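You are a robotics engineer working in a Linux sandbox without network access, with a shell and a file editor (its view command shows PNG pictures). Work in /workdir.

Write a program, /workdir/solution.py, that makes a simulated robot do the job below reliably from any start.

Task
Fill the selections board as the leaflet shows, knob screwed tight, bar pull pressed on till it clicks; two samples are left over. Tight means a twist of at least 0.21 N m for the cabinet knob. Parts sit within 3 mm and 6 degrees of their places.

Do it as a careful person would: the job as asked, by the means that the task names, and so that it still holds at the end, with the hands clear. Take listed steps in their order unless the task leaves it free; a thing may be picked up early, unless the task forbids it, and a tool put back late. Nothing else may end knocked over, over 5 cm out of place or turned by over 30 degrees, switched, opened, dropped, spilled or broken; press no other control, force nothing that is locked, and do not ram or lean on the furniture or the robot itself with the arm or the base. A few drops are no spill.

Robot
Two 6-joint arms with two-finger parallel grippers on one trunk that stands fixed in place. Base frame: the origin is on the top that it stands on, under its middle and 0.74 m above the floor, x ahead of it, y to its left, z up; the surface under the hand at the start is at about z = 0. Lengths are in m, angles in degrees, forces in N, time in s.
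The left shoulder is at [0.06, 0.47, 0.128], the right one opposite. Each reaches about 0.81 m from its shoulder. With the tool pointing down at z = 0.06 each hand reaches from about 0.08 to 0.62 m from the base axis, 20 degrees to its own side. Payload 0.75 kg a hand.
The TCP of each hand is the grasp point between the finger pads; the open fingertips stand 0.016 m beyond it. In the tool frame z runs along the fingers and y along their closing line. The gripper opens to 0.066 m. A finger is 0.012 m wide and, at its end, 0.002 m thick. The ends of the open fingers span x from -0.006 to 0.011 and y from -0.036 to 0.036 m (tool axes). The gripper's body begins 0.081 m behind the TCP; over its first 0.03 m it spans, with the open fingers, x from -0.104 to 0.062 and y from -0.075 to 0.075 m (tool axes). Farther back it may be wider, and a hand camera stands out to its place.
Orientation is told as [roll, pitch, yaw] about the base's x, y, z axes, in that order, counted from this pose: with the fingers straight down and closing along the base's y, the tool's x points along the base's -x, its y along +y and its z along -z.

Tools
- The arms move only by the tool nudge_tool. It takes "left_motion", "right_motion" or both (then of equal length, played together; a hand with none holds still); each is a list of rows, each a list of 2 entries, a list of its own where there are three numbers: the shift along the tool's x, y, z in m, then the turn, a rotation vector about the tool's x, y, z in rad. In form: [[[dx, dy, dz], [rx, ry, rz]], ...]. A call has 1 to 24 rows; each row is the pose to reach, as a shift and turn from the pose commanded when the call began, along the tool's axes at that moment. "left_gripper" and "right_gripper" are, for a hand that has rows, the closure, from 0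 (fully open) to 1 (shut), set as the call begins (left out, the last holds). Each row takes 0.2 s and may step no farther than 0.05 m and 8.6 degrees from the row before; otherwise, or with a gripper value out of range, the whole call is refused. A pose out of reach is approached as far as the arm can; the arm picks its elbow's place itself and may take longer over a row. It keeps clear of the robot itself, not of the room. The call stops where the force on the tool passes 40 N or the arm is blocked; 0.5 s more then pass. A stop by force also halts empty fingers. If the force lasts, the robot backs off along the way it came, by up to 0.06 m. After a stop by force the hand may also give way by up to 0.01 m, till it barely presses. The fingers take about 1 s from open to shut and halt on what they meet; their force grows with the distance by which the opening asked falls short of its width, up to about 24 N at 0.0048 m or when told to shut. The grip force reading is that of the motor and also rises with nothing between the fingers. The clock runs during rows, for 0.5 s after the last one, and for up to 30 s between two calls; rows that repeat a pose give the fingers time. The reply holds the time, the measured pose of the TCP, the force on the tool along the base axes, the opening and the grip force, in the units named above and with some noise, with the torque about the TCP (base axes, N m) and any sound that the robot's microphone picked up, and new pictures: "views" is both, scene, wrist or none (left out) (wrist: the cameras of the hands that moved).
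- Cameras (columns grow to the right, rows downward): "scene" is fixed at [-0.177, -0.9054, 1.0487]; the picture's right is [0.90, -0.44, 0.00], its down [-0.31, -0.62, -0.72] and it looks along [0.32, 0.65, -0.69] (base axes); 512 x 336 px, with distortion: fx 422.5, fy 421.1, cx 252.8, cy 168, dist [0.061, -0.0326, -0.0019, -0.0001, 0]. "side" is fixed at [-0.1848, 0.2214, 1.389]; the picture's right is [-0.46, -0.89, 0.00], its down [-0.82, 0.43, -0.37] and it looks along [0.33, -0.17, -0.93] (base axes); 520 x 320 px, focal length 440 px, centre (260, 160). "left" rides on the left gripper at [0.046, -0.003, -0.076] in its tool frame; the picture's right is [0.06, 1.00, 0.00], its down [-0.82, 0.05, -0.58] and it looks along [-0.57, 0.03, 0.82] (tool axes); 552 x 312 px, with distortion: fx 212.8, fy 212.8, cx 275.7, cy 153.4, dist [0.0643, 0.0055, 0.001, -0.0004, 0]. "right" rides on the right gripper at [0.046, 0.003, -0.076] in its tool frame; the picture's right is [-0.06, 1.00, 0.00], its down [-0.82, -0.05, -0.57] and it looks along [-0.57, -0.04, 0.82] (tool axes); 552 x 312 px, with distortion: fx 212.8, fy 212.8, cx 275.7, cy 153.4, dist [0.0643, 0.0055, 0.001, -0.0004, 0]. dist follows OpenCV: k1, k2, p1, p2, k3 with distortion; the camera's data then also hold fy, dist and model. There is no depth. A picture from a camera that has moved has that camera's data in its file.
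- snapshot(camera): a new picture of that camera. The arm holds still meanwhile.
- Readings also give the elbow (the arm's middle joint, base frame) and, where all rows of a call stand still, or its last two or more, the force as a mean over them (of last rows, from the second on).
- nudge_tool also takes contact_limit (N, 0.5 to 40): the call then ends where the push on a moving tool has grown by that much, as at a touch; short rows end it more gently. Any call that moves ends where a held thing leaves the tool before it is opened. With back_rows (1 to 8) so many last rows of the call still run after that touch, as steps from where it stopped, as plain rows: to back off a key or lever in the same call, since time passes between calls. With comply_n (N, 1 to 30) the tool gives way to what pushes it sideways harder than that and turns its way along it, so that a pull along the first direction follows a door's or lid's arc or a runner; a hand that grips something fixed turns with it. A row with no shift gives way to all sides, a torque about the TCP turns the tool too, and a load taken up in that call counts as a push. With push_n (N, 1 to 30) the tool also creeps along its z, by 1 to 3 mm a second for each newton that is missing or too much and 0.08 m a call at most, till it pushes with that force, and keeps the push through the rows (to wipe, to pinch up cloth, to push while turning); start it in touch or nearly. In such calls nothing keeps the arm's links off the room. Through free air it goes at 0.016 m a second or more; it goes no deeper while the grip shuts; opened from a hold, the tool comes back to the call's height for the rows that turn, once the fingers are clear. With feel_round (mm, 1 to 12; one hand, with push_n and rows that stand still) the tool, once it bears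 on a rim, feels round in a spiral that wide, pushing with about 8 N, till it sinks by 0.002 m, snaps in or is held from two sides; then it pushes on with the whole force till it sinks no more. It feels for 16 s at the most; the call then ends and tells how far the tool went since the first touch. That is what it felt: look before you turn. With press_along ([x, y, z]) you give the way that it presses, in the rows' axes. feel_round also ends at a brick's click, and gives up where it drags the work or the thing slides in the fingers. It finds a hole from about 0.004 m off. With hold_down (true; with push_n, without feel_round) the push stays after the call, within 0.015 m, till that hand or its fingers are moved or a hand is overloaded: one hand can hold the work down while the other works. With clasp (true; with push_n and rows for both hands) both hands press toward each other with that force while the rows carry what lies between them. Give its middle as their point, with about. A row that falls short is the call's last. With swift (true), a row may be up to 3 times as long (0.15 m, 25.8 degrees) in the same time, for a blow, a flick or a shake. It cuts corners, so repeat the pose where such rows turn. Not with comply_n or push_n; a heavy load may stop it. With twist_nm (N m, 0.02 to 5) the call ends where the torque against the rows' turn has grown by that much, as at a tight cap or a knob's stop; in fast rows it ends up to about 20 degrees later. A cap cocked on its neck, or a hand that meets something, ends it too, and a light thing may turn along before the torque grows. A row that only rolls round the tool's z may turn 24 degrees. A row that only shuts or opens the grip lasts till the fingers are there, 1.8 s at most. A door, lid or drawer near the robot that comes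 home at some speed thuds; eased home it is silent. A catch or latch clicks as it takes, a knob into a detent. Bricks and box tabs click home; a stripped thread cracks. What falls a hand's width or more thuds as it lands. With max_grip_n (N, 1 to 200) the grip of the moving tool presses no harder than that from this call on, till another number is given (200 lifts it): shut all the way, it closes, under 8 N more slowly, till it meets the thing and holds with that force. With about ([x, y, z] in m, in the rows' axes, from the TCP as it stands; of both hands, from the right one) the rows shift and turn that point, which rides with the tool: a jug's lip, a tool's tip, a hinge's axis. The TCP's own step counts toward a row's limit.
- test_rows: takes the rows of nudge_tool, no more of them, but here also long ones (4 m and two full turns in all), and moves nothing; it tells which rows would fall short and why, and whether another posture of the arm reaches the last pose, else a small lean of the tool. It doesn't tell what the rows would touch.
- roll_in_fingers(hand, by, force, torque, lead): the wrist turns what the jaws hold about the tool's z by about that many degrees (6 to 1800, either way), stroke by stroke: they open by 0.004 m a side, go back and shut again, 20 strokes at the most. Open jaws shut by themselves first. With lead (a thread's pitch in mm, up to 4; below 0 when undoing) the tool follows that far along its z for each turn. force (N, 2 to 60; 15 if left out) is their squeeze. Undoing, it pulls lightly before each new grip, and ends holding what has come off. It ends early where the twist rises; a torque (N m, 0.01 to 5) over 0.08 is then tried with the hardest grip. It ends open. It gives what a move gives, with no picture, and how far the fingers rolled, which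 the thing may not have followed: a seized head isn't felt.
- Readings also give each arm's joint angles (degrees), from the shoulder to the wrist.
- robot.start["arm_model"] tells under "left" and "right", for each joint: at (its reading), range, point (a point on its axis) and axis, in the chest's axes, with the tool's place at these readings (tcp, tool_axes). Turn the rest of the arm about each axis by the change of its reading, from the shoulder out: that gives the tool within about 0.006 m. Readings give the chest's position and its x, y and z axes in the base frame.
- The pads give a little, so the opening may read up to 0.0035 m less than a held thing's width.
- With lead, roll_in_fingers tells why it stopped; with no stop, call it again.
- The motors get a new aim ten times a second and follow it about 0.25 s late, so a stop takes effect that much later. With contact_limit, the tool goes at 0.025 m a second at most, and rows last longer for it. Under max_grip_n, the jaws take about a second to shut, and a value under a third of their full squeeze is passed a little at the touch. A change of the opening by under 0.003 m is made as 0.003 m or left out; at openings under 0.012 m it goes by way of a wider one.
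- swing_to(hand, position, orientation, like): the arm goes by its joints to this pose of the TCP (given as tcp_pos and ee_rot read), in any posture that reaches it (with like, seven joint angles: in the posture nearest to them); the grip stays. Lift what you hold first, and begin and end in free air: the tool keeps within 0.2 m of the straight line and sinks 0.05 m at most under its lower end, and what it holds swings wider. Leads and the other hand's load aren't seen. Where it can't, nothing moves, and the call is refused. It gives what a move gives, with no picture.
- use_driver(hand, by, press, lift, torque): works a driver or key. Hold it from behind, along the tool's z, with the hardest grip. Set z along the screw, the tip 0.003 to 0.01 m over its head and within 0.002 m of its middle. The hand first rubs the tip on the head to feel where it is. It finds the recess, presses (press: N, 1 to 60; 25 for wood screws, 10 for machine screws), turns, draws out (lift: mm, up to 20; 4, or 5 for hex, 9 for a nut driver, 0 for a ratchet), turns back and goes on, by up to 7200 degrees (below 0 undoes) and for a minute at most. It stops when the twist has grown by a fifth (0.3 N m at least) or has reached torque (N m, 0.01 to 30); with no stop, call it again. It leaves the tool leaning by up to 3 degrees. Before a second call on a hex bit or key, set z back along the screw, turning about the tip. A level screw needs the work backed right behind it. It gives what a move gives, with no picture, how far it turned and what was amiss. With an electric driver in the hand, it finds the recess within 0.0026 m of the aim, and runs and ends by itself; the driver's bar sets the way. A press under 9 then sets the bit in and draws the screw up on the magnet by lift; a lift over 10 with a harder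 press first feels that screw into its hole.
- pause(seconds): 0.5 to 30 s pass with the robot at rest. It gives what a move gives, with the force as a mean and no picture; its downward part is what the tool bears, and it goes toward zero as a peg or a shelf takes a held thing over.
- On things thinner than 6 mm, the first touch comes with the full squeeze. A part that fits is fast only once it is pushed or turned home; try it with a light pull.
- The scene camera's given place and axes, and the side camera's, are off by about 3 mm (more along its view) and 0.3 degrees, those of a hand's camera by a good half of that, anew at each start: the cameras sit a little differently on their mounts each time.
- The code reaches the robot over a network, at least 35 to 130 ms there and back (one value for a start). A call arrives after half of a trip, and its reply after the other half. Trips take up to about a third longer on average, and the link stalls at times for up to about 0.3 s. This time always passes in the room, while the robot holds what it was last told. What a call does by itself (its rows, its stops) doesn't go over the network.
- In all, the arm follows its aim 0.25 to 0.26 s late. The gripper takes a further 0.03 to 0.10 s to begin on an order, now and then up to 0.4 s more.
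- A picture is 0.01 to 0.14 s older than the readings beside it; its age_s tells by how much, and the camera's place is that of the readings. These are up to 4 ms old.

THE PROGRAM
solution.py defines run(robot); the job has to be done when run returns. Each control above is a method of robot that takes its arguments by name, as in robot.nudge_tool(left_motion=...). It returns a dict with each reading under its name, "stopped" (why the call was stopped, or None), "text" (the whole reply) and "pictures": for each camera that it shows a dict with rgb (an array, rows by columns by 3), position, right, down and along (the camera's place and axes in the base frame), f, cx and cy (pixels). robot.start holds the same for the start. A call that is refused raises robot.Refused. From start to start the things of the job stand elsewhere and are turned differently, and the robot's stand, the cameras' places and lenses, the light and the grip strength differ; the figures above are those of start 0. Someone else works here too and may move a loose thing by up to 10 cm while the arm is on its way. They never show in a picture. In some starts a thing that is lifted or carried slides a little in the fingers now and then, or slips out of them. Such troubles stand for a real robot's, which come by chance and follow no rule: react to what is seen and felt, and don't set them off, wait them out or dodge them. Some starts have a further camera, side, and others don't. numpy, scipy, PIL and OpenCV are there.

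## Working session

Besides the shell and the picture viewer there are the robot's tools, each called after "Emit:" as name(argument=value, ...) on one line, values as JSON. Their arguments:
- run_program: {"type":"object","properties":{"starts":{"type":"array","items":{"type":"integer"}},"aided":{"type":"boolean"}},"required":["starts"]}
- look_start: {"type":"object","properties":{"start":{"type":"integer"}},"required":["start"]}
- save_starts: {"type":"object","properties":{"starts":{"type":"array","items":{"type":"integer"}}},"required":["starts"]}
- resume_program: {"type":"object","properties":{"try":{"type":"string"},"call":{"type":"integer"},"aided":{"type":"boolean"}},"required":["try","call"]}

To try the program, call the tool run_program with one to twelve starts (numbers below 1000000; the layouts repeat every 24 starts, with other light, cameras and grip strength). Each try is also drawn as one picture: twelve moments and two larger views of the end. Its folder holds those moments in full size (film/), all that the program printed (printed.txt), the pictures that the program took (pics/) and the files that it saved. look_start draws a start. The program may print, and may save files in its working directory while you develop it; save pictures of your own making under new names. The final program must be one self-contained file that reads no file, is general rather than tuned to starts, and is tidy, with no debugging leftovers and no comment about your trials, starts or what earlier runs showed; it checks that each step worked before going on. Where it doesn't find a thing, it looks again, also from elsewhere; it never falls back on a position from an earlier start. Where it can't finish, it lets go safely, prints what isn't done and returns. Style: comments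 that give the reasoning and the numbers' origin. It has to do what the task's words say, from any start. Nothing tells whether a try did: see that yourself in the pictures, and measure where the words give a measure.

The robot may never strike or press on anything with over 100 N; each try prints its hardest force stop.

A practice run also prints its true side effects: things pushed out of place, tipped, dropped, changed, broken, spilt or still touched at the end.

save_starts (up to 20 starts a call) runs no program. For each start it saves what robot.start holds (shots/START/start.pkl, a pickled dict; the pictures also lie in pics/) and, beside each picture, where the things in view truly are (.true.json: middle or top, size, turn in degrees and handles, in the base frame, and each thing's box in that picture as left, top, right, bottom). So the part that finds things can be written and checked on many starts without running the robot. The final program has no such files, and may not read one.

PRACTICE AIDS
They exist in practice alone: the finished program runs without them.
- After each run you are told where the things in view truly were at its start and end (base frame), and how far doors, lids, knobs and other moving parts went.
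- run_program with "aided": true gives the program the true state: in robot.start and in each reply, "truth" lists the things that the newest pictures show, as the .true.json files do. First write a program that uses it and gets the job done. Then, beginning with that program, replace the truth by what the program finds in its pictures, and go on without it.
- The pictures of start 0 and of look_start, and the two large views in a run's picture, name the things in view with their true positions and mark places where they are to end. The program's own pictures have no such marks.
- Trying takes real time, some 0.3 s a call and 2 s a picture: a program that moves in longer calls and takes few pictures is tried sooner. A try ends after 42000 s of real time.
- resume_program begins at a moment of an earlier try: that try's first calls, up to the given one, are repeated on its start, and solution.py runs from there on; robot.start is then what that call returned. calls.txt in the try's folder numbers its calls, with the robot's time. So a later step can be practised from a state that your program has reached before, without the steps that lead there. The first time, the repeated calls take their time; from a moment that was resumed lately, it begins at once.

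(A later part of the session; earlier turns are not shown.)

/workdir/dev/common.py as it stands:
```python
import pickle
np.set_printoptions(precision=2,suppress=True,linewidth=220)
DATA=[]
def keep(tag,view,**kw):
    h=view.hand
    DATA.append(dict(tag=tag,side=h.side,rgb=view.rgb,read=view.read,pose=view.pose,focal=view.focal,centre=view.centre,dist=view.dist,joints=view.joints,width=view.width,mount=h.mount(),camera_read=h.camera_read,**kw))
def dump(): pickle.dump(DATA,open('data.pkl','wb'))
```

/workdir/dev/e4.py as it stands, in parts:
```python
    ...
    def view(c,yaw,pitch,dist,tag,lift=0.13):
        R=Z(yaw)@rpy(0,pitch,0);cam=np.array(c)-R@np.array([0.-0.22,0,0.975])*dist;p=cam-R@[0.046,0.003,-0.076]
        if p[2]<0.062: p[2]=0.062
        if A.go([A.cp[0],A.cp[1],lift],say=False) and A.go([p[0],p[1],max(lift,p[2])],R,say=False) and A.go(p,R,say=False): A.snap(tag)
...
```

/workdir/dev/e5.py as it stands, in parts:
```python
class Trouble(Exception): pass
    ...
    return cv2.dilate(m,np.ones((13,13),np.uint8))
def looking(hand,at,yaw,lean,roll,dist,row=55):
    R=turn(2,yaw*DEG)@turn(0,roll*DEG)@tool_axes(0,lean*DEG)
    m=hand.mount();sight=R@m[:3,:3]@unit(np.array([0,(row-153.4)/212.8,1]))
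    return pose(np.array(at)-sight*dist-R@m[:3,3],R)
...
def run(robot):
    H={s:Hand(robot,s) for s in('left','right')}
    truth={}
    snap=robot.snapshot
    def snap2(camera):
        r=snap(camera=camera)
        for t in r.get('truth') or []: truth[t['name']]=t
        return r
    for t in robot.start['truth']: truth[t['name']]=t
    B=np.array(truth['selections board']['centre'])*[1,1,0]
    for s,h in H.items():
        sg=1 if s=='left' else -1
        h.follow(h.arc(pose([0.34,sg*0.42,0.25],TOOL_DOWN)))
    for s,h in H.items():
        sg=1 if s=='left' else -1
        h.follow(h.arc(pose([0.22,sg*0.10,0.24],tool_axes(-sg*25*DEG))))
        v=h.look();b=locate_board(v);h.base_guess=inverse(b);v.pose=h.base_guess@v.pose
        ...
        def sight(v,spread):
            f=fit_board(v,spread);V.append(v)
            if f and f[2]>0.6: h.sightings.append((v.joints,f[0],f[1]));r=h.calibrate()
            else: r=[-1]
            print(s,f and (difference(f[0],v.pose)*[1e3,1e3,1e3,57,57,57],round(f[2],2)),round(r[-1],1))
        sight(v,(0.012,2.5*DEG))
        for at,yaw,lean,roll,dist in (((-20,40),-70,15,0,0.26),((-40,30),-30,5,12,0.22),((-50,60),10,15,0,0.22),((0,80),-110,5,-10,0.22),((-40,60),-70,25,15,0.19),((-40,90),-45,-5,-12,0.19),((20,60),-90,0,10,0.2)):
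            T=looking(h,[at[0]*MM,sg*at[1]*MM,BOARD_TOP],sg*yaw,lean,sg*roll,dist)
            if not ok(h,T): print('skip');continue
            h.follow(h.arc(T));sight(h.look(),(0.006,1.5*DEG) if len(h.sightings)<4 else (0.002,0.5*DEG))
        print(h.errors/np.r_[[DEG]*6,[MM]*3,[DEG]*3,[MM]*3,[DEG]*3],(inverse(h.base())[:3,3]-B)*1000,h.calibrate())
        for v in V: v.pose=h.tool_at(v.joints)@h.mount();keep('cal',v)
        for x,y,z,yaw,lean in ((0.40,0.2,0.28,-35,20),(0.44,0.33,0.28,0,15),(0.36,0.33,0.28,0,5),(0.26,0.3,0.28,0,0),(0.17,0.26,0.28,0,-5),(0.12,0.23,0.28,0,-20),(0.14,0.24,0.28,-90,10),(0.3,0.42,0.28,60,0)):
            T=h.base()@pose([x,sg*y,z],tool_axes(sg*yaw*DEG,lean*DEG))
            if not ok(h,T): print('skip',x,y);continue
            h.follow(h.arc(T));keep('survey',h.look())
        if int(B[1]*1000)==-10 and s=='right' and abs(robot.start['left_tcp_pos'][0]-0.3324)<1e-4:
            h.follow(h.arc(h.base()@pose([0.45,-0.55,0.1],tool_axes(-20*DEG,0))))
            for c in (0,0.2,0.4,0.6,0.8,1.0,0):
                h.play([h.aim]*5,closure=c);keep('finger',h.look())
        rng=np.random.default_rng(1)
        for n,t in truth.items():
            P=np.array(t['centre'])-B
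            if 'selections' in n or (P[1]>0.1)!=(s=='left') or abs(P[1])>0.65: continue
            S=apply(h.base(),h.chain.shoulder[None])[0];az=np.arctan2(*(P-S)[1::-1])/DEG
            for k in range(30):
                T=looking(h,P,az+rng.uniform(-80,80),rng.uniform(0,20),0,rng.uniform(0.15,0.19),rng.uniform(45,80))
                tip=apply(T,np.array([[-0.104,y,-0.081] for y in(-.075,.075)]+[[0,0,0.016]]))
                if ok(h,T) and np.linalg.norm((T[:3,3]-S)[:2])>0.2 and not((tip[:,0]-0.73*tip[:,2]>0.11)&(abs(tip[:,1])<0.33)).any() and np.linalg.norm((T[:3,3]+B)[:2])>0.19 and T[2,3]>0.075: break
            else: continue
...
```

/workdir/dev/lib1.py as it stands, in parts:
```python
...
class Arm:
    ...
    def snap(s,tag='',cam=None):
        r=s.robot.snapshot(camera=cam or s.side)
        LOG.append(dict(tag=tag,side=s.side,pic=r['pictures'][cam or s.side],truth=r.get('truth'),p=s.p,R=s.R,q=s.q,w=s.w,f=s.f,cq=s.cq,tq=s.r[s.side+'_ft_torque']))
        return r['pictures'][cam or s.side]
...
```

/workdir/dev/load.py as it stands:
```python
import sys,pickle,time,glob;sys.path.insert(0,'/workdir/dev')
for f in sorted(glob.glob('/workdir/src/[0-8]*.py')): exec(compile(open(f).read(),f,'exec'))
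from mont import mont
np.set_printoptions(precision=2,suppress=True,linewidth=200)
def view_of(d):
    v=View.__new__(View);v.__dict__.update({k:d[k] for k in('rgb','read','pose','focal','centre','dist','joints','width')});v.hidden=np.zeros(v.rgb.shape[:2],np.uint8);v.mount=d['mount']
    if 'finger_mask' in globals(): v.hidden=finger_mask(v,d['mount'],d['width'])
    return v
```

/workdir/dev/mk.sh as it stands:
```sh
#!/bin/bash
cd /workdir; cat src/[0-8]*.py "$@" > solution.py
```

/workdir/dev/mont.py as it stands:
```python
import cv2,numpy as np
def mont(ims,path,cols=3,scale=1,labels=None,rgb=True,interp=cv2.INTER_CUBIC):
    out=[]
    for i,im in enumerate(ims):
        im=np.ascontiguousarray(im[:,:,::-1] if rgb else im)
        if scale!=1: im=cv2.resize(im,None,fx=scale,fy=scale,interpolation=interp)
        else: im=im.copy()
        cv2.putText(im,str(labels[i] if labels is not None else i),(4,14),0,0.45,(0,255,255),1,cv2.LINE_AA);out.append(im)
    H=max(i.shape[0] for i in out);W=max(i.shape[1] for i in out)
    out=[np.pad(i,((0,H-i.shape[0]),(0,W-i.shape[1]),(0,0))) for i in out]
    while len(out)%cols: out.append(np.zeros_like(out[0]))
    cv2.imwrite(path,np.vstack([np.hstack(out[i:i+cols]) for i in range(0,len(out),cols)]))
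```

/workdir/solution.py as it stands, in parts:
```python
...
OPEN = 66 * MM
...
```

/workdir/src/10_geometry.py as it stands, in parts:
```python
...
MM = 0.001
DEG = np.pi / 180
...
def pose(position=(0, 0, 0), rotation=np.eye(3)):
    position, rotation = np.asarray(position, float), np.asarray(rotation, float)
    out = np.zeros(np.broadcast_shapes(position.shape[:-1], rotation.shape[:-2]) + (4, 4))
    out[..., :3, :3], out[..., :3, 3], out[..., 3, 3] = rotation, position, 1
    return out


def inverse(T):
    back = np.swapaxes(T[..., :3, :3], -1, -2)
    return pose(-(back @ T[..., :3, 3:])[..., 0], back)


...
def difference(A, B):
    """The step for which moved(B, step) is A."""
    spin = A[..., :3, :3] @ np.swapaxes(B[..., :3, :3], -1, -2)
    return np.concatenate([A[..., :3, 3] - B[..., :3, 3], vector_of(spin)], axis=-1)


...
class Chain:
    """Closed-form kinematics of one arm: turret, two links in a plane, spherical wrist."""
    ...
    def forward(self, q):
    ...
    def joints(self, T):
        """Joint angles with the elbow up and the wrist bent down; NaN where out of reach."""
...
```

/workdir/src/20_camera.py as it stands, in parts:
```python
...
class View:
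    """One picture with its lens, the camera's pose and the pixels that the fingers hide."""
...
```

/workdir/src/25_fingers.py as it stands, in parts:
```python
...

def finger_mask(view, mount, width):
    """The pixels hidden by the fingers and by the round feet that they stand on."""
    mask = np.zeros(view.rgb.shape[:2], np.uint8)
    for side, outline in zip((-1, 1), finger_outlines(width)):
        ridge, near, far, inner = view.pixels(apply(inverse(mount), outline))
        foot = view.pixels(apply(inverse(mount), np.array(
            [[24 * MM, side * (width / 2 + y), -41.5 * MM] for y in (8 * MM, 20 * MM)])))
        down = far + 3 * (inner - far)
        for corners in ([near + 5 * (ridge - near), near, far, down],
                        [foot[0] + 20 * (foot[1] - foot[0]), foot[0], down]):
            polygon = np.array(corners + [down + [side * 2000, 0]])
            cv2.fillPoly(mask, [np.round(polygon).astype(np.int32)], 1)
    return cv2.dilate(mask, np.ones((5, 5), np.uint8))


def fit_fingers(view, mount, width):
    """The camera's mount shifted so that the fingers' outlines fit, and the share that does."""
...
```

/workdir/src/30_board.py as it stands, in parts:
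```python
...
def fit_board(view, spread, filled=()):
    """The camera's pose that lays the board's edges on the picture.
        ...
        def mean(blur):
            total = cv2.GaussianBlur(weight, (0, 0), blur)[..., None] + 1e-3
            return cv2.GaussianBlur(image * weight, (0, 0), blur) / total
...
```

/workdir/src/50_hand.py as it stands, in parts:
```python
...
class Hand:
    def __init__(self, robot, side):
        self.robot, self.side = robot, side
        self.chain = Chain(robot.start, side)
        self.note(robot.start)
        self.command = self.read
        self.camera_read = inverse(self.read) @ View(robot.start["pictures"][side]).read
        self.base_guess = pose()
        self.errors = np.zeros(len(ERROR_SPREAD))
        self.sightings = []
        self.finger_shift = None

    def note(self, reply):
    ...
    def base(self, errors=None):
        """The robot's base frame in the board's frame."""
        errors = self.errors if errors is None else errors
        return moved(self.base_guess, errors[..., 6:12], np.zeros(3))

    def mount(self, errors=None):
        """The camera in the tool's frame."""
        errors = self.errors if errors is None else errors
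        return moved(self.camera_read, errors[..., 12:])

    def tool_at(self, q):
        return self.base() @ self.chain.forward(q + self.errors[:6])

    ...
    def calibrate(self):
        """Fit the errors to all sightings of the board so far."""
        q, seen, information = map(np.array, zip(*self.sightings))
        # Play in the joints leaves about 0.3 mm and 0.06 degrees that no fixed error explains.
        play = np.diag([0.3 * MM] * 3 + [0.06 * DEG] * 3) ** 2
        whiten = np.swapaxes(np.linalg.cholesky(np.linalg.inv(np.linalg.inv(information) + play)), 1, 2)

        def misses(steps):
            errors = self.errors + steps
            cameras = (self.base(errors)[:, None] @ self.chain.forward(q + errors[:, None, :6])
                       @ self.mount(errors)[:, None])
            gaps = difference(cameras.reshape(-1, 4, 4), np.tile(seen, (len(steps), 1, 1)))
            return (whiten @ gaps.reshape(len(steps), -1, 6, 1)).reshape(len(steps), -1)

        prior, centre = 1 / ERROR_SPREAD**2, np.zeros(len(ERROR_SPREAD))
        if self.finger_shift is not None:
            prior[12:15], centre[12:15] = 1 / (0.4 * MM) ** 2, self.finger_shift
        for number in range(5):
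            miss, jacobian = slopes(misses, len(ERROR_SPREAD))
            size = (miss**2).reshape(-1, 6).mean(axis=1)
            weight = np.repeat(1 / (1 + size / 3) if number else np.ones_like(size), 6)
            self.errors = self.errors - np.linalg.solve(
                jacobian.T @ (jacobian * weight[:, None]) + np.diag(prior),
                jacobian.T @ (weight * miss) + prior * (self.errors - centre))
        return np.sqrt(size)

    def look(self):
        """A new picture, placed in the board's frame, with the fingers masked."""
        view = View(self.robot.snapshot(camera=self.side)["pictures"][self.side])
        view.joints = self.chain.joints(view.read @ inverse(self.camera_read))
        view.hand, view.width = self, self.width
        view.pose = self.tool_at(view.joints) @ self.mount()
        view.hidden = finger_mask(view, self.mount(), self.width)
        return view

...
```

View /workdir/tmp/a.png

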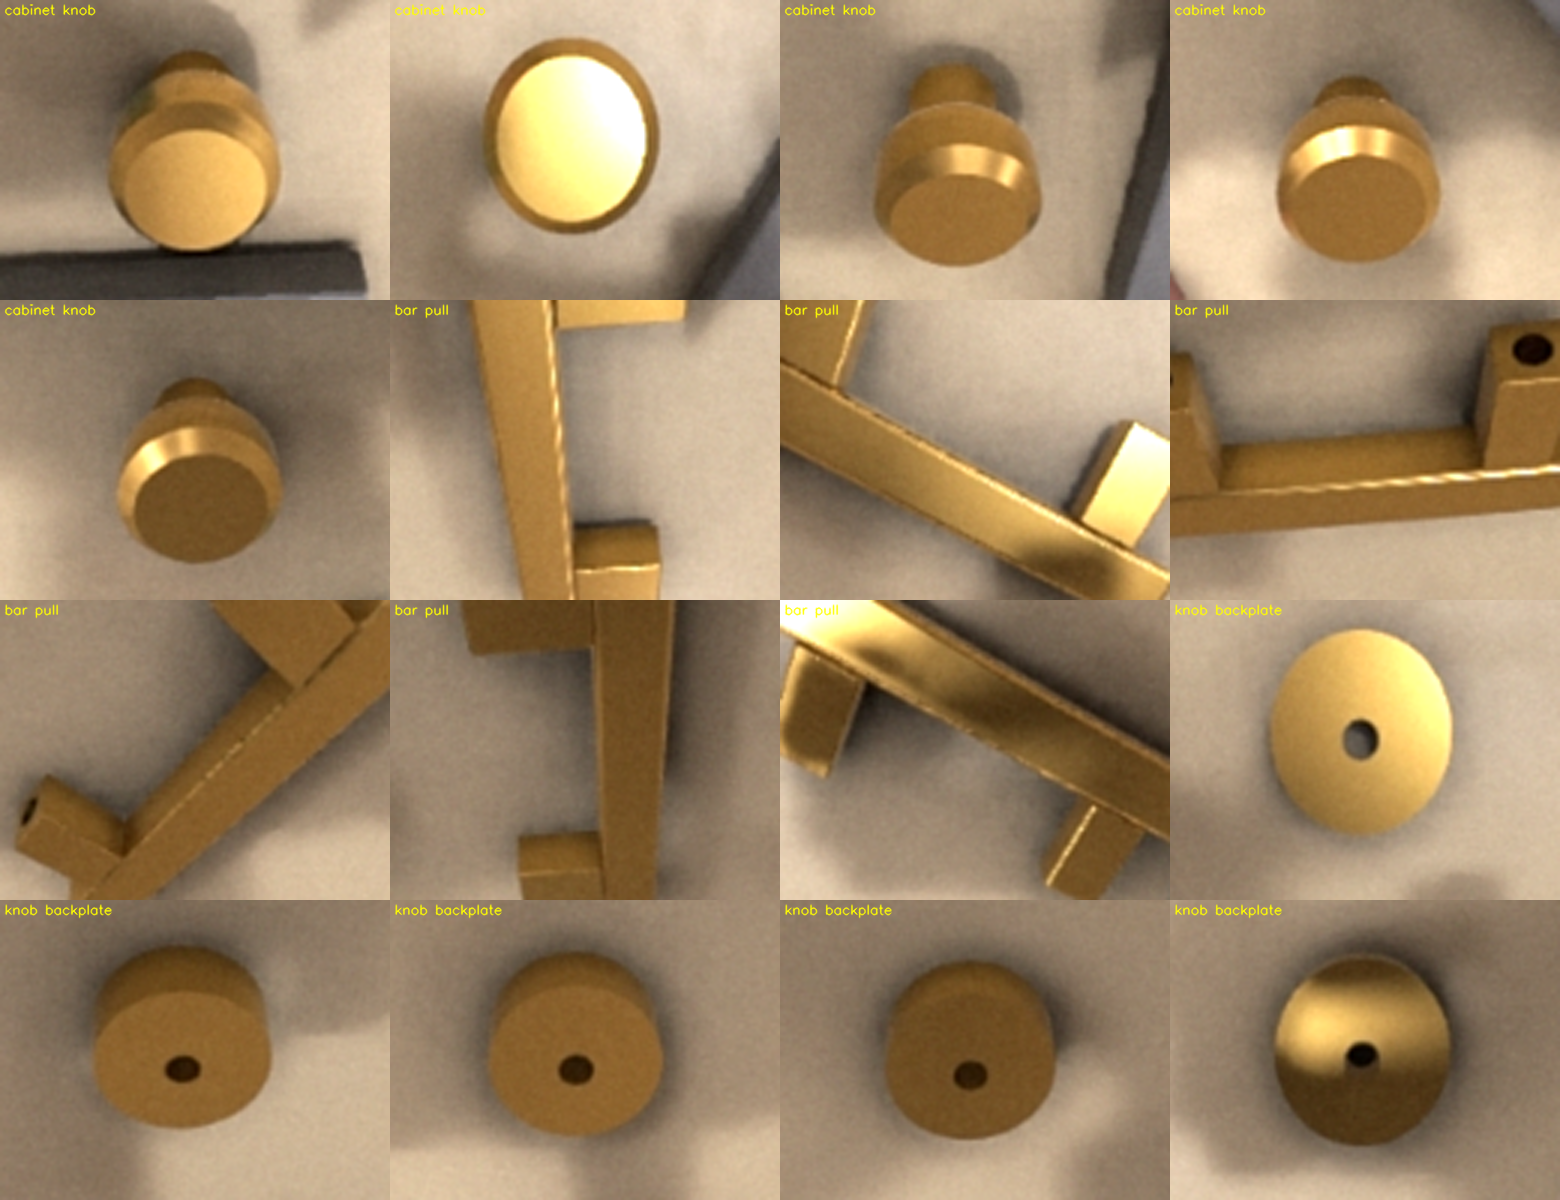

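```bash
cd /workdir && cat > tmp/f.py <<'E'
exec(open('/workdir/dev/load.py').read())
st=pickle.load(open('shots/1/start.pkl','rb'))
L,M=pickle.load(open(f'runs/006_start1/log.pkl','rb'))
for s in('left',):
    ch=Chain(st,s)
    for d in [d for d in L if d.get('side')==s and 'pic' in d][:24]:
        v=View(d['pic']);T=pose(d['p'],d['R']);m=inverse(T)@v.read
        print(m[:3,3]*1000, d['R']@(m[:3,3]*1000-[46.7,-2.36,-75.04]),(ch.forward(d['q'])[:3,3]-d['p'])*1000,(d['q']-d['cq'])/DEG)
E
python3 tmp/f.py; cat dev/e3.py
```

```text
[ 46.78  -2.24 -74.76] [ 0.14  0.09 -0.27] [-0.15  0.06 -0.05] [-0.06  0.71 -0.28 -0.13  0.28  0.41]
[ 46.38  -2.15 -74.93] [ 0.26 -0.26 -0.13] [-0.16  0.31 -0.51] [ 0.02 -0.04 -0.03  0.08  0.13  0.1 ]
[ 46.5   -2.58 -74.67] [-0.1  -0.32 -0.34] [ 0.18 -0.1  -0.09] [ 0.41  0.06  0.12 -0.56  0.39  0.66]
[ 46.99  -2.93 -75.15] [-0.27  0.58 -0.12] [-0.23  0.01 -0.27] [-0.19 -0.46  0.5  -0.04  0.1  -0.08]
[ 47.38  -2.95 -75.28] [-0.05  0.92 -0.11] [-0.    0.1  -0.13] [-0.23 -0.28  0.54  0.2   0.08 -0.25]
[ 46.55  -2.29 -74.85] [ 0.04 -0.12 -0.22] [ 0.    0.4  -0.14] [-0.04 -0.01  0.47  0.29 -0.65 -0.18]
[ 47.22  -1.98 -74.98] [ 0.51  0.38 -0.14] [-0.19  0.13 -0.51] [ 0.35 -0.75  1.01 -0.34 -0.43  0.38]
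[ 46.76  -2.7  -75.1 ] [-0.23  0.27 -0.01] [ 0.17  0.31 -0.16] [0.26 0.36 0.02 0.44 0.28 0.17]
[ 46.97  -2.69 -74.82] [-0.17  0.37 -0.25] [ 0.09  0.52 -0.19] [ 0.02 -0.71  0.73  0.03 -0.29 -0.1 ]
[ 46.84  -2.59 -74.93] [-0.14  0.21 -0.14] [ 0.25  0.28 -0.09] [ 0.22 -0.5   0.8  -0.01 -0.04  0.32]
[ 46.4   -2.07 -75.03] [0.39 0.1  0.11] [ 0.29  0.39 -0.19] [ 0.12 -0.22  0.3  -0.71 -0.06  0.33]
[ 46.93  -2.22 -74.76] [ 0.29  0.11 -0.24] [ 0.32 -0.15  0.13] [ 0.   -0.7   0.66  0.25 -0.4   0.09]
[ 45.77  -2.86 -75.07] [ 1.02  0.27 -0.05] [-0.21 -0.03 -0.43] [ 0.1  -0.44  0.59 -0.54 -0.04 -0.05]
[ 46.47  -2.51 -74.8 ] [-0.05 -0.27 -0.24] [-0.09 -0.44 -0.16] [ 0.13  0.37  0.46  0.29 -0.71  0.15]
[ 46.55  -2.22 -74.99] [ 0.19 -0.1  -0.03] [ 0.08 -0.02 -0.11] [ 0.04  0.4   0.19  0.31 -0.17  0.13]
[ 47.01  -2.2  -75.05] [ 0.1   0.32 -0.08] [-0.18  0.14 -0.15] [ 0.27 -0.86  0.77 -0.33  0.59  0.25]
[ 47.18  -2.38 -74.97] [ 0.31  0.37 -0.08] [ 0.32 -0.05 -0.41] [-0.05  0.57  0.71  0.29 -0.43 -0.02]
[ 46.87  -2.14 -74.83] [ 0.08  0.19 -0.27] [-0.23  0.07 -0.24] [-0.2   0.25 -0.3  -0.19  0.14 -0.03]
[ 46.54  -2.39 -74.9 ] [-0.02 -0.15 -0.15] [ 0.26  0.35 -0.2 ] [-0.11 -0.45  0.44 -0.34  0.02  0.46]
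[ 46.59  -1.83 -75.07] [ 0.54 -0.05 -0.01] [0.45 0.18 0.01] [ 0.14 -0.44  0.25 -0.29 -0.03  0.37]
[ 46.53  -2.18 -75.02] [ 0.18 -0.16 -0.05] [ 0.01  0.35 -0.3 ] [-0.07  0.97 -0.39  0.05  0.13  0.22]
[ 46.97  -1.85 -75.32] [0.32 0.54 0.15] [-0.11  0.4   0.11] [ 0.14 -0.76  0.19 -0.07 -0.09 -0.21]
[ 46.47  -2.36 -75.02] [-0.06 -0.22 -0.06] [-0.1  -0.24  0.45] [ 0.11 -0.85  0.75  0.34 -0.12  0.42]
[ 45.66  -2.43 -75.26] [ 0.84 -0.66  0.  ] [-0.32 -0.11  0.16] [ 0.37 -0.48  0.54 -0.73 -0.19 -0.01]
def run(robot):
    L=Arm(robot,'left');Rr=Arm(robot,'right')
    b=[t for t in robot.start['truth'] if t['name']=='selections board'][0]['centre']
    rng=np.random.default_rng(int(robot.start['left_tcp_pos'][0]*1e4))
    Rr.go([0.30,-0.40,0.25],rpy(0,0,0),say=False)
    for A,sg in ((L,1),(Rr,-1)):
        n=0
        while n<36:
            z=rng.uniform(0.075,0.25)
            p=np.array([rng.uniform(0.12,0.40),b[1]+sg*rng.uniform(-0.08,0.36),z])
            if np.hypot(p[0],p[1])<0.18 or np.hypot(p[0]-0.06,p[1]-sg*0.47)<0.2: continue
            aim=np.degrees(np.arctan2(b[1]-p[1],b[0]-p[0]))
            yaw=np.clip(aim+rng.uniform(-40,40),-130,130)
            if sg*yaw>60: continue
            R=Rot.from_euler('z',yaw,degrees=True).as_matrix()@rpy(rng.uniform(-15,15),rng.uniform(-25,15),0)
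            if not A.ok(p,R): continue
            A.go(p,R,say=False);A.snap('board');n+=1
            if n%4==0:
                for k in range(4):
                    A.go(A.cp+rng.normal(size=3)*0.003,say=False)
                A.snap('board')
        A.go([A.cp[0],A.cp[1],0.17],say=False);A.go([0.3,sg*0.3,0.22],rpy(0,0,0),say=False);A.go([0.3,sg*0.4,0.25],rpy(0,0,0),say=False)
    LOG.append(dict(tag='start',start=robot.start))
    dump()
```

```bash
cd /workdir && cat > tmp/f.py <<'E'
exec(open('/workdir/dev/load.py').read())
class R: pass
for n in (1,2):
  r=R();r.start=pickle.load(open(f'shots/{n}/start.pkl','rb'))
  L,M=pickle.load(open(f'runs/006_start{n}/log.pkl','rb'))
  B=[t for t in [d for d in L if d['tag']=='start'][0]['start']['truth'] if t['name']=='selections board'][0]['centre']
  for s in('left','right'):
    h=Hand(r,s);h.base_guess=pose([-B[0],-B[1],0]);S=[]
    for d in [d for d in L if d.get('side')==s and 'pic' in d]:
        v=View(d['pic']);T=pose(d['p'],d['R']);qa=h.chain.joints(T);qb=h.chain.joints(v.read@inverse(h.camera_read))
        v.pose=h.tool_at(qa)@h.mount();v.hidden=finger_mask(v,h.mount(),OPEN)
        f=fit_board(v,(0.012,3*DEG) if len(S)<4 else (0.003,0.8*DEG))
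        if f and f[2]>0.8:
            S.append((qa,qb,f[0],f[1]));h.sightings=[(a,c,e) for a,b,c,e in S];h.calibrate()
    for w in (0,0.5,1):
        h.sightings=[(a*(1-w)+b*w,c,e) for a,b,c,e in S];res=h.calibrate()
        g=np.array([difference(h.tool_at(q)@h.mount()@pose([0,0,0.15]),c@pose([0,0,0.15])) for q,c,e in h.sightings])
        print(n,s,len(S),w,np.sqrt((res**2).mean()),g.std(0)*[1e3,1e3,1e3,57,57,57])
E
python3 tmp/f.py
```

```text
1 left 45 0 0.7482316613542414 [0.3  0.31 0.38 0.07 0.09 0.05]
1 left 45 0.5 0.6510377488528125 [0.28 0.28 0.4  0.05 0.09 0.04]
1 left 45 1 0.6497632208326676 [0.29 0.29 0.44 0.05 0.09 0.03]
1 right 43 0 0.9715653817050546 [0.4  0.53 1.02 0.12 0.08 0.06]
1 right 43 0.5 0.9118282204377962 [0.37 0.52 1.01 0.11 0.08 0.06]
1 right 43 1 0.8981958750859228 [0.35 0.52 1.02 0.11 0.08 0.05]
2 left 42 0 0.8422683626626601 [0.39 0.34 0.53 0.08 0.11 0.05]
2 left 42 0.5 0.7927443031560021 [0.37 0.33 0.53 0.07 0.11 0.04]
2 left 42 1 0.8310241660217207 [0.39 0.34 0.55 0.07 0.11 0.05]
2 right 24 0 1.0712585901726677 [0.35 0.26 0.64 0.1  0.17 0.06]
2 right 24 0.5 1.005904183133631 [0.33 0.25 0.64 0.09 0.16 0.05]
2 right 24 1 0.9989625827693084 [0.34 0.27 0.65 0.09 0.16 0.05]
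```

```bash
cd /workdir && python3 - <<'E'
p='/workdir/src/50_hand.py';s=open(p).read()
s=s.replace("""        self.finger_shift = None
""","""        self.finger_shifts = []
""")
s=s.replace("""        if self.finger_shift is not None:
            prior[12:15], centre[12:15] = 1 / (0.4 * MM) ** 2, self.finger_shift
""","""        if self.finger_shifts:
            prior[12:15], centre[12:15] = 1 / (0.4 * MM) ** 2, np.median(self.finger_shifts, axis=0)
""")
s=s.replace("""        view.joints = self.chain.joints(view.read @ inverse(self.camera_read))
""","""        both = np.array([self.read, view.read @ inverse(self.camera_read)])
        view.joints = self.chain.joints(both).mean(axis=0)
""")
open(p,'w').write(s)
p='/workdir/dev/e5.py';s=open(p).read()
a=s.index('def finger_mask');b=s.index('def looking')
s=s[:a]+s[b:]
s=s.replace("""            f=fit_board(v,spread);V.append(v)
""","""            f=fit_board(v,spread);V.append(v)
            m,sh=fit_fingers(v,h.camera_read,h.width)
            if sh>0.6: h.finger_shifts.append((m-h.camera_read)[:3,3])
""")
s=s.replace("            print(s,f and (difference","            if not f or f[2]<0.85 or r[-1]>1.2: print(s,f and (difference")
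s=s.replace("print(h.errors/np.r_[[DEG]*6,[MM]*3,[DEG]*3,[MM]*3,[DEG]*3],(inverse(h.base())[:3,3]-B)*1000,h.calibrate())","print(h.calibrate().max().round(1))")
a=s.index("        if int(B[1]*1000)");b=s.index("        rng=np.random")
s=s[:a]+s[b:]
s=s.replace("    snap=robot.snapshot\n    def snap2(camera):\n        r=snap(camera=camera)\n        for t in r.get('truth') or []: truth[t['name']]=t\n        return r\n","""    class Rb:
        start=robot.start;nudge_tool=staticmethod(robot.nudge_tool)
        def snapshot(s,camera):
            r=robot.snapshot(camera=camera)
            for t in r.get('truth') or []: truth[t['name']]=t
            return r
    for h in H.values(): h.robot=Rb()
""").replace("for n,t in truth.items():","for n,t in list(truth.items()):")
open(p,'w').write(s)
E
dev/mk.sh dev/common.py dev/e5.py
```

```text
(no output)
```

Emit:
run_program(starts=[13,15,16,18,19,20,22,23], aided=true)

```text
start 13: the program ran to its end; ended at 142 s after 100 calls; force stops 0; side effects: none; picture: runs/009_start13/film.png
truly, at the start (base frame, m): oak flooring sample middle [0.423, 0.49, 0.01], turned 124.0 degrees; walnut flooring sample middle [0.407, 0.225, 0.01], turned -94.0 degrees; marble counter sample middle [0.161, 0.316, 0.01], turned 99.0 degrees; granite counter sample middle [0.138, 0.236, 0.01], turned -172.0 degrees; teal hexagon tile middle [0.421, -0.389, 0.009], turned 28.0 degrees; orange hexagon tile middle [0.32, -0.353, 0.009], turned 106.0 degrees; green paint puck middle [0.192, -0.5, 0.009], turned 27.0 degrees; blue paint puck middle [0.422, -0.285, 0.009], turned -21.0 degrees; yellow paint puck middle [0.461, -0.066, 0.009], turned 46.0 degrees; knob backplate middle [0.115, -0.336, 0.005],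 turned 50.0 degrees; cabinet knob middle [0.255, -0.412, 0.015], turned -44.0 degrees; bar pull middle [0.461, -0.479, 0.007], turned 61.0 degrees; selections board middle [0.305, -0.01, 0.023], turned -90.0 degrees; ash flooring sample middle [0.36, 0.3, 0.01], turned -90.0 degrees; pink paint puck middle [0.222, -0.31, 0.009], turned -90.0 degrees; selections leaflet middle [0.604, -0.004, 0.133], turned -91.0 degrees
truly, at the end (base frame, m): oak flooring sample middle [0.423, 0.49, 0.01], turned 124.0 degrees; walnut flooring sample middle [0.407, 0.225, 0.01], turned -94.0 degrees; marble counter sample middle [0.161, 0.316, 0.01], turned 99.0 degrees; granite counter sample middle [0.138, 0.236, 0.01], turned -172.0 degrees; teal hexagon tile middle [0.421, -0.389, 0.009], turned 28.0 degrees; orange hexagon tile middle [0.32, -0.353, 0.009], turned 106.0 degrees; green paint puck middle [0.192, -0.5, 0.009], turned 27.0 degrees; blue paint puck middle [0.422, -0.285, 0.009], turned -21.0 degrees; yellow paint puck middle [0.461, -0.066, 0.009], turned 46.0 degrees; knob backplate middle [0.115, -0.336, 0.005], turned 50.0 degrees; cabinet knob middle [0.255, -0.412, 0.015], turned -44.0 degrees; bar pull middle [0.461, -0.479, 0.007], turned 61.0 degrees; ash flooring sample middle [0.36, 0.3, 0.01], turned -90.0 degrees; pink paint puck middle [0.222, -0.31, 0.009], turned -90.0 degrees; porch column middle [0.428, 0.795, 0.024], turned -90.0 degrees
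0.5
0.8

start 15: the program ran to its end; ended at 143 s after 95 calls; force stops 0; side effects: none; picture: runs/009_start15/film.png
truly, at the start (base frame, m): oak flooring sample middle [0.264, 0.475, 0.01], turned 63.0 degrees; walnut flooring sample middle [0.313, 0.284, 0.01], turned -89.0 degrees; marble counter sample middle [0.068, 0.239, 0.01], turned 19.0 degrees; granite counter sample middle [0.182, 0.307, 0.01], turned -65.0 degrees; teal hexagon tile middle [0.012, -0.155, 0.009], turned -51.0 degrees; orange hexagon tile middle [0.324, -0.187, 0.009], turned 100.0 degrees; green paint puck middle [0.417, -0.383, 0.009], turned -27.0 degrees; blue paint puck middle [0.074, -0.077, 0.009], turned 100.0 degrees; yellow paint puck middle [0.296, -0.258, 0.009], turned 62.0 degrees; knob backplate middle [0.264, -0.368, 0.005], turned -151.0 degrees; cabinet knob middle [0.477, -0.23, 0.015], turned -109.0 degrees; bar pull middle [0.19, -0.394, 0.007], turned -22.0 degrees; selections board middle [0.255, 0.04, 0.023], turned -90.0 degrees; selections leaflet middle [0.554, 0.039, 0.133], turned -90.0 degrees; pink paint puck middle [0.172, -0.26, 0.009], turned -90.0 degrees; ash flooring sample middle [0.31, 0.35, 0.01], turned -90.0 degrees
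truly, at the end (base frame, m): oak flooring sample middle [0.264, 0.475, 0.01], turned 63.0 degrees; walnut flooring sample middle [0.313, 0.284, 0.01], turned -89.0 degrees; marble counter sample middle [0.068, 0.239, 0.01], turned 19.0 degrees; granite counter sample middle [0.182, 0.307, 0.01], turned -65.0 degrees; teal hexagon tile middle [0.012, -0.155, 0.009], turned -51.0 degrees; orange hexagon tile middle [0.324, -0.187, 0.009], turned 100.0 degrees; green paint puck middle [0.417, -0.383, 0.009], turned -27.0 degrees; blue paint puck middle [0.074, -0.077, 0.009], turned 100.0 degrees; yellow paint puck middle [0.296, -0.258, 0.009], turned 62.0 degrees; knob backplate middle [0.264, -0.368, 0.005], turned -151.0 degrees; cabinet knob middle [0.477, -0.23, 0.015], turned -109.0 degrees; bar pull middle [0.19, -0.394, 0.007], turned -22.0 degrees; ash flooring sample middle [0.31, 0.35, 0.01], turned -90.0 degrees; pink paint puck middle [0.172, -0.26, 0.009], turned -90.0 degrees
0.9
0.8

start 16: the program ran to its end; ended at 146 s after 99 calls; force stops 0; side effects: none; picture: runs/009_start16/film.png
truly, at the start (base frame, m): oak flooring sample middle [0.517, 0.31, 0.01], turned 107.0 degrees; walnut flooring sample middle [0.383, 0.224, 0.01], turned -90.0 degrees; marble counter sample middle [0.096, 0.184, 0.01], turned 21.0 degrees; granite counter sample middle [0.185, 0.236, 0.01], turned -136.0 degrees; teal hexagon tile middle [0.299, -0.287, 0.009], turned 50.0 degrees; orange hexagon tile middle [0.49, -0.349, 0.009], turned -32.0 degrees; green paint puck middle [0.135, -0.078, 0.009], turned 101.0 degrees; blue paint puck middle [0.125, -0.239, 0.009], turned 48.0 degrees; yellow paint puck middle [0.33, -0.481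, 0.009], turned -11.0 degrees; knob backplate middle [0.228, -0.425, 0.005], turned -10.0 degrees; cabinet knob middle [0.453, -0.149, 0.015], turned -176.0 degrees; bar pull middle [0.34, -0.357, 0.007], turned -86.0 degrees; selections board middle [0.305, -0.01, 0.023], turned -90.0 degrees; ash flooring sample middle [0.36, 0.3, 0.01], turned -90.0 degrees; selections leaflet middle [0.594, -0.042, 0.133], turned -88.0 degrees; pink paint puck middle [0.222, -0.31, 0.009], turned -90.0 degrees
truly, at the end (base frame, m): oak flooring sample middle [0.517, 0.31, 0.01], turned 107.0 degrees; walnut flooring sample middle [0.383, 0.224, 0.01], turned -90.0 degrees; marble counter sample middle [0.096, 0.184, 0.01], turned 21.0 degrees; granite counter sample middle [0.185, 0.236, 0.01], turned -136.0 degrees; teal hexagon tile middle [0.299, -0.287, 0.009], turned 50.0 degrees; orange hexagon tile middle [0.49, -0.349, 0.009], turned -32.0 degrees; green paint puck middle [0.135, -0.078, 0.009], turned 101.0 degrees; blue paint puck middle [0.125, -0.239, 0.009], turned 48.0 degrees; yellow paint puck middle [0.33, -0.481, 0.009], turned -11.0 degrees; knob backplate middle [0.228, -0.425, 0.005], turned -10.0 degrees; cabinet knob middle [0.453, -0.149, 0.015], turned -176.0 degrees; bar pull middle [0.34, -0.357, 0.007], turned -86.0 degrees; ash flooring sample middle [0.36, 0.3, 0.01], turned -90.0 degrees; pink paint puck middle [0.222, -0.31, 0.009], turned -90.0 degrees; porch column middle [0.428, 0.795, 0.024], turned -90.0 degrees
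1.0
0.6

start 18: the program ran to its end; ended at 135 s after 94 calls; force stops 0; side effects: none; picture: runs/009_start18/film.png
truly, at the start (base frame, m): oak flooring sample middle [0.374, 0.464, 0.01], turned -14.0 degrees; walnut flooring sample middle [0.289, 0.282, 0.01], turned -93.0 degrees; marble counter sample middle [0.035, 0.277, 0.01], turned -70.0 degrees; granite counter sample middle [0.072, 0.16, 0.01], turned -12.0 degrees; teal hexagon tile middle [0.44, -0.249, 0.009], turned -100.0 degrees; orange hexagon tile middle [0.18, -0.405, 0.009], turned -94.0 degrees; green paint puck middle [0.333, -0.24, 0.009], turned 58.0 degrees; blue paint puck middle [0.099, -0.224, 0.009], turned -99.0 degrees; yellow paint puck middle [0.254, -0.374, 0.009], turned -48.0 degrees; knob backplate middle [0.085, -0.343, 0.005], turned 40.0 degrees; cabinet knob middle [0.023, -0.199, 0.015], turned -71.0 degrees; bar pull middle [0.399, -0.352, 0.007], turned -166.0 degrees; selections leaflet middle [0.512, 0.077, 0.133], turned -95.0 degrees; selections board middle [0.255, 0.04, 0.023], turned -90.0 degrees; pink paint puck middle [0.172, -0.26, 0.009], turned -90.0 degrees; ash flooring sample middle [0.31, 0.35, 0.01], turned -90.0 degrees
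truly, at the end (base frame, m): oak flooring sample middle [0.374, 0.464, 0.01], turned -14.0 degrees; walnut flooring sample middle [0.289, 0.282, 0.01], turned -93.0 degrees; marble counter sample middle [0.035, 0.277, 0.01], turned -70.0 degrees; granite counter sample middle [0.072, 0.16, 0.01], turned -12.0 degrees; teal hexagon tile middle [0.44, -0.249, 0.009], turned -100.0 degrees; orange hexagon tile middle [0.18, -0.405, 0.009], turned -94.0 degrees; green paint puck middle [0.333, -0.24, 0.009], turned 58.0 degrees; blue paint puck middle [0.099, -0.224, 0.009], turned -99.0 degrees; yellow paint puck middle [0.254, -0.374, 0.009], turned -48.0 degrees; knob backplate middle [0.085, -0.343, 0.005], turned 40.0 degrees; cabinet knob middle [0.023, -0.199, 0.015], turned -71.0 degrees; bar pull middle [0.399, -0.352, 0.007], turned -166.0 degrees; ash flooring sample middle [0.31, 0.35, 0.01], turned -90.0 degrees; pink paint puck middle [0.172, -0.26, 0.009], turned -90.0 degrees; selections leaflet middle [0.512, 0.077, 0.133], turned -95.0 degrees
1.2
1.1

start 19: the program ran to its end; ended at 133 s after 96 calls; force stops 0; side effects: none; picture: runs/009_start19/film.png
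truly, at the start (base frame, m): oak flooring sample middle [0.284, 0.41, 0.01], turned -63.0 degrees; walnut flooring sample middle [0.402, 0.232, 0.01], turned -84.0 degrees; marble counter sample middle [0.075, 0.137, 0.01], turned -18.0 degrees; granite counter sample middle [0.239, 0.208, 0.01], turned -7.0 degrees; teal hexagon tile middle [0.383, -0.458, 0.009], turned 115.0 degrees; orange hexagon tile middle [0.053, -0.108, 0.009], turned -155.0 degrees; green paint puck middle [0.424, -0.267, 0.009], turned 53.0 degrees; blue paint puck middle [0.314, -0.233, 0.009], turned -74.0 degrees; yellow paint puck middle [0.384, -0.353, 0.009], turned -99.0 degrees; knob backplate middle [0.45, -0.043, 0.005], turned -80.0 degrees; cabinet knob middle [0.218, -0.513, 0.015], turned -170.0 degrees; bar pull middle [0.306, -0.432, 0.007], turned -178.0 degrees; selections board middle [0.305, -0.01, 0.023], turned -90.0 degrees; ash flooring sample middle [0.36, 0.3, 0.01], turned -90.0 degrees; selections leaflet middle [0.602, -0.032, 0.133], turned -85.0 degrees; pink paint puck middle [0.222, -0.31, 0.009], turned -90.0 degrees
truly, at the end (base frame, m): oak flooring sample middle [0.284, 0.41, 0.01], turned -63.0 degrees; walnut flooring sample middle [0.402, 0.232, 0.01], turned -84.0 degrees; marble counter sample middle [0.075, 0.137, 0.01], turned -18.0 degrees; granite counter sample middle [0.239, 0.208, 0.01], turned -7.0 degrees; teal hexagon tile middle [0.383, -0.458, 0.009], turned 115.0 degrees; orange hexagon tile middle [0.053, -0.108, 0.009], turned -155.0 degrees; green paint puck middle [0.424, -0.267, 0.009], turned 53.0 degrees; blue paint puck middle [0.314, -0.233, 0.009], turned -74.0 degrees; yellow paint puck middle [0.384, -0.353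, 0.009], turned -99.0 degrees; knob backplate middle [0.45, -0.043, 0.005], turned -80.0 degrees; cabinet knob middle [0.218, -0.513, 0.015], turned -170.0 degrees; bar pull middle [0.306, -0.432, 0.007], turned -178.0 degrees; ash flooring sample middle [0.36, 0.3, 0.01], turned -90.0 degrees; pink paint puck middle [0.222, -0.31, 0.009], turned -90.0 degrees
0.7
0.8

start 20: the program ran to its end; ended at 132 s after 96 calls; force stops 0; side effects: none; picture: runs/009_start20/film.png
truly, at the start (base frame, m): oak flooring sample middle [0.267, 0.384, 0.01], turned -73.0 degrees; walnut flooring sample middle [0.401, 0.207, 0.01], turned -87.0 degrees; marble counter sample middle [0.258, 0.25, 0.01], turned -86.0 degrees; granite counter sample middle [0.031, 0.174, 0.01], turned 51.0 degrees; teal hexagon tile middle [0.07, -0.113, 0.009], turned -24.0 degrees; orange hexagon tile middle [0.049, -0.313, 0.009], turned 118.0 degrees; green paint puck middle [0.171, -0.238, 0.009], turned 89.0 degrees; blue paint puck middle [0.086, -0.21, 0.009], turned -71.0 degrees; yellow paint puck middle [0.452, -0.367, 0.009], turned 135.0 degrees; knob backplate middle [0.455, -0.12, 0.005], turned -27.0 degrees; cabinet knob middle [0.41, -0.282, 0.015], turned -158.0 degrees; bar pull middle [0.245, -0.434, 0.007], turned 101.0 degrees; selections board middle [0.305, -0.01, 0.023], turned -90.0 degrees; ash flooring sample middle [0.36, 0.3, 0.01], turned -90.0 degrees; selections leaflet middle [0.611, -0.095, 0.133], turned -94.0 degrees
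truly, at the end (base frame, m): oak flooring sample middle [0.267, 0.384, 0.01], turned -73.0 degrees; walnut flooring sample middle [0.401, 0.207, 0.01], turned -87.0 degrees; marble counter sample middle [0.258, 0.25, 0.01], turned -86.0 degrees; granite counter sample middle [0.031, 0.174, 0.01], turned 51.0 degrees; teal hexagon tile middle [0.07, -0.113, 0.009], turned -24.0 degrees; orange hexagon tile middle [0.049, -0.313, 0.009], turned 118.0 degrees; green paint puck middle [0.171, -0.238, 0.009], turned 89.0 degrees; blue paint puck middle [0.086, -0.21, 0.009], turned -71.0 degrees; yellow paint puck middle [0.452, -0.367, 0.009], turned 135.0 degrees; knob backplate middle [0.455, -0.12, 0.005], turned -27.0 degrees; cabinet knob middle [0.41, -0.282, 0.015], turned -158.0 degrees; bar pull middle [0.245, -0.434, 0.007], turned 101.0 degrees; ash flooring sample middle [0.36, 0.3, 0.01], turned -90.0 degrees; pink paint puck middle [0.222, -0.31, 0.009], turned -90.0 degrees
1.1
right (array([ 1.04, -0.36, -0.87, -0.  , -0.23,  0.1 ]), np.float64(0.95)) 1.8
1.9

start 22: the program ran to its end; ended at 141 s after 96 calls; force stops 0; side effects: none; picture: runs/009_start22/film.png
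truly, at the start (base frame, m): oak flooring sample middle [0.491, 0.298, 0.01], turned 87.0 degrees; walnut flooring sample middle [0.436, 0.162, 0.01], turned -95.0 degrees; marble counter sample middle [0.176, 0.356, 0.01], turned -96.0 degrees; granite counter sample middle [0.138, 0.143, 0.01], turned -27.0 degrees; teal hexagon tile middle [0.473, -0.086, 0.009], turned -179.0 degrees; orange hexagon tile middle [0.187, -0.484, 0.009], turned -25.0 degrees; green paint puck middle [0.033, -0.336, 0.009], turned -162.0 degrees; blue paint puck middle [0.326, -0.539, 0.009], turned 149.0 degrees; yellow paint puck middle [0.331, -0.439, 0.009], turned -130.0 degrees; knob backplate middle [0.444, -0.332, 0.005], turned 144.0 degrees; cabinet knob middle [0.115, -0.274, 0.015], turned -133.0 degrees; bar pull middle [0.421, -0.461, 0.007], turned 170.0 degrees; ash flooring sample middle [0.36, 0.25, 0.01], turned -90.0 degrees; selections board middle [0.305, -0.06, 0.023], turned -90.0 degrees; pink paint puck middle [0.222, -0.36, 0.009], turned -90.0 degrees; selections leaflet middle [0.621, -0.023, 0.133], turned -90.0 degrees
truly, at the end (base frame, m): oak flooring sample middle [0.491, 0.298, 0.01], turned 87.0 degrees; walnut flooring sample middle [0.436, 0.162, 0.01], turned -95.0 degrees; marble counter sample middle [0.176, 0.356, 0.01], turned -96.0 degrees; granite counter sample middle [0.138, 0.143, 0.01], turned -27.0 degrees; teal hexagon tile middle [0.473, -0.086, 0.009], turned -179.0 degrees; orange hexagon tile middle [0.187, -0.484, 0.009], turned -25.0 degrees; green paint puck middle [0.033, -0.336, 0.009], turned -162.0 degrees; blue paint puck middle [0.326, -0.539, 0.009], turned 149.0 degrees; yellow paint puck middle [0.331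, -0.439, 0.009], turned -130.0 degrees; knob backplate middle [0.444, -0.332, 0.005], turned 144.0 degrees; cabinet knob middle [0.115, -0.274, 0.015], turned -133.0 degrees; bar pull middle [0.421, -0.461, 0.007], turned 170.0 degrees; pink paint puck middle [0.222, -0.36, 0.009], turned -90.0 degrees; ash flooring sample middle [0.36, 0.25, 0.01], turned -90.0 degrees; porch column middle [0.428, 0.745, 0.024], turned -90.0 degrees; selections board middle [0.305, -0.06, 0.023], turned -90.0 degrees
skip
1.1
0.9

start 23: the program ran to its end; ended at 135 s after 96 calls; force stops 0; side effects: none; picture: runs/009_start23/film.png
truly, at the start (base frame, m): oak flooring sample middle [0.255, 0.405, 0.01], turned -103.0 degrees; walnut flooring sample middle [0.402, 0.228, 0.01], turned -79.0 degrees; marble counter sample middle [0.236, 0.309, 0.01], turned -85.0 degrees; granite counter sample middle [0.232, 0.244, 0.01], turned 2.0 degrees; teal hexagon tile middle [0.529, -0.331, 0.009], turned -74.0 degrees; orange hexagon tile middle [0.111, -0.079, 0.009], turned -154.0 degrees; green paint puck middle [0.016, -0.307, 0.009], turned 135.0 degrees; blue paint puck middle [0.183, -0.451, 0.009], turned 168.0 degrees; yellow paint puck middle [0.371, -0.237, 0.009], turned -87.0 degrees; knob backplate middle [0.336, -0.403, 0.005], turned 179.0 degrees; cabinet knob middle [0.163, -0.265, 0.015], turned -15.0 degrees; bar pull middle [0.386, -0.324, 0.007], turned -118.0 degrees; selections board middle [0.305, -0.01, 0.023], turned -90.0 degrees; ash flooring sample middle [0.36, 0.3, 0.01], turned -90.0 degrees; selections leaflet middle [0.585, -0.012, 0.133], turned -92.0 degrees
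truly, at the end (base frame, m): oak flooring sample middle [0.255, 0.405, 0.01], turned -103.0 degrees; walnut flooring sample middle [0.402, 0.228, 0.01], turned -79.0 degrees; marble counter sample middle [0.236, 0.309, 0.01], turned -85.0 degrees; granite counter sample middle [0.232, 0.244, 0.01], turned 2.0 degrees; teal hexagon tile middle [0.529, -0.331, 0.009], turned -74.0 degrees; orange hexagon tile middle [0.111, -0.079, 0.009], turned -154.0 degrees; green paint puck middle [0.016, -0.307, 0.009], turned 135.0 degrees; blue paint puck middle [0.183, -0.451, 0.009], turned 168.0 degrees; yellow paint puck middle [0.371, -0.237, 0.009], turned -87.0 degrees; knob backplate middle [0.336, -0.403, 0.005], turned 179.0 degrees; cabinet knob middle [0.163, -0.265, 0.015], turned -15.0 degrees; bar pull middle [0.386, -0.324, 0.007], turned -118.0 degrees; ash flooring sample middle [0.36, 0.3, 0.01], turned -90.0 degrees
0.6
0.6
```

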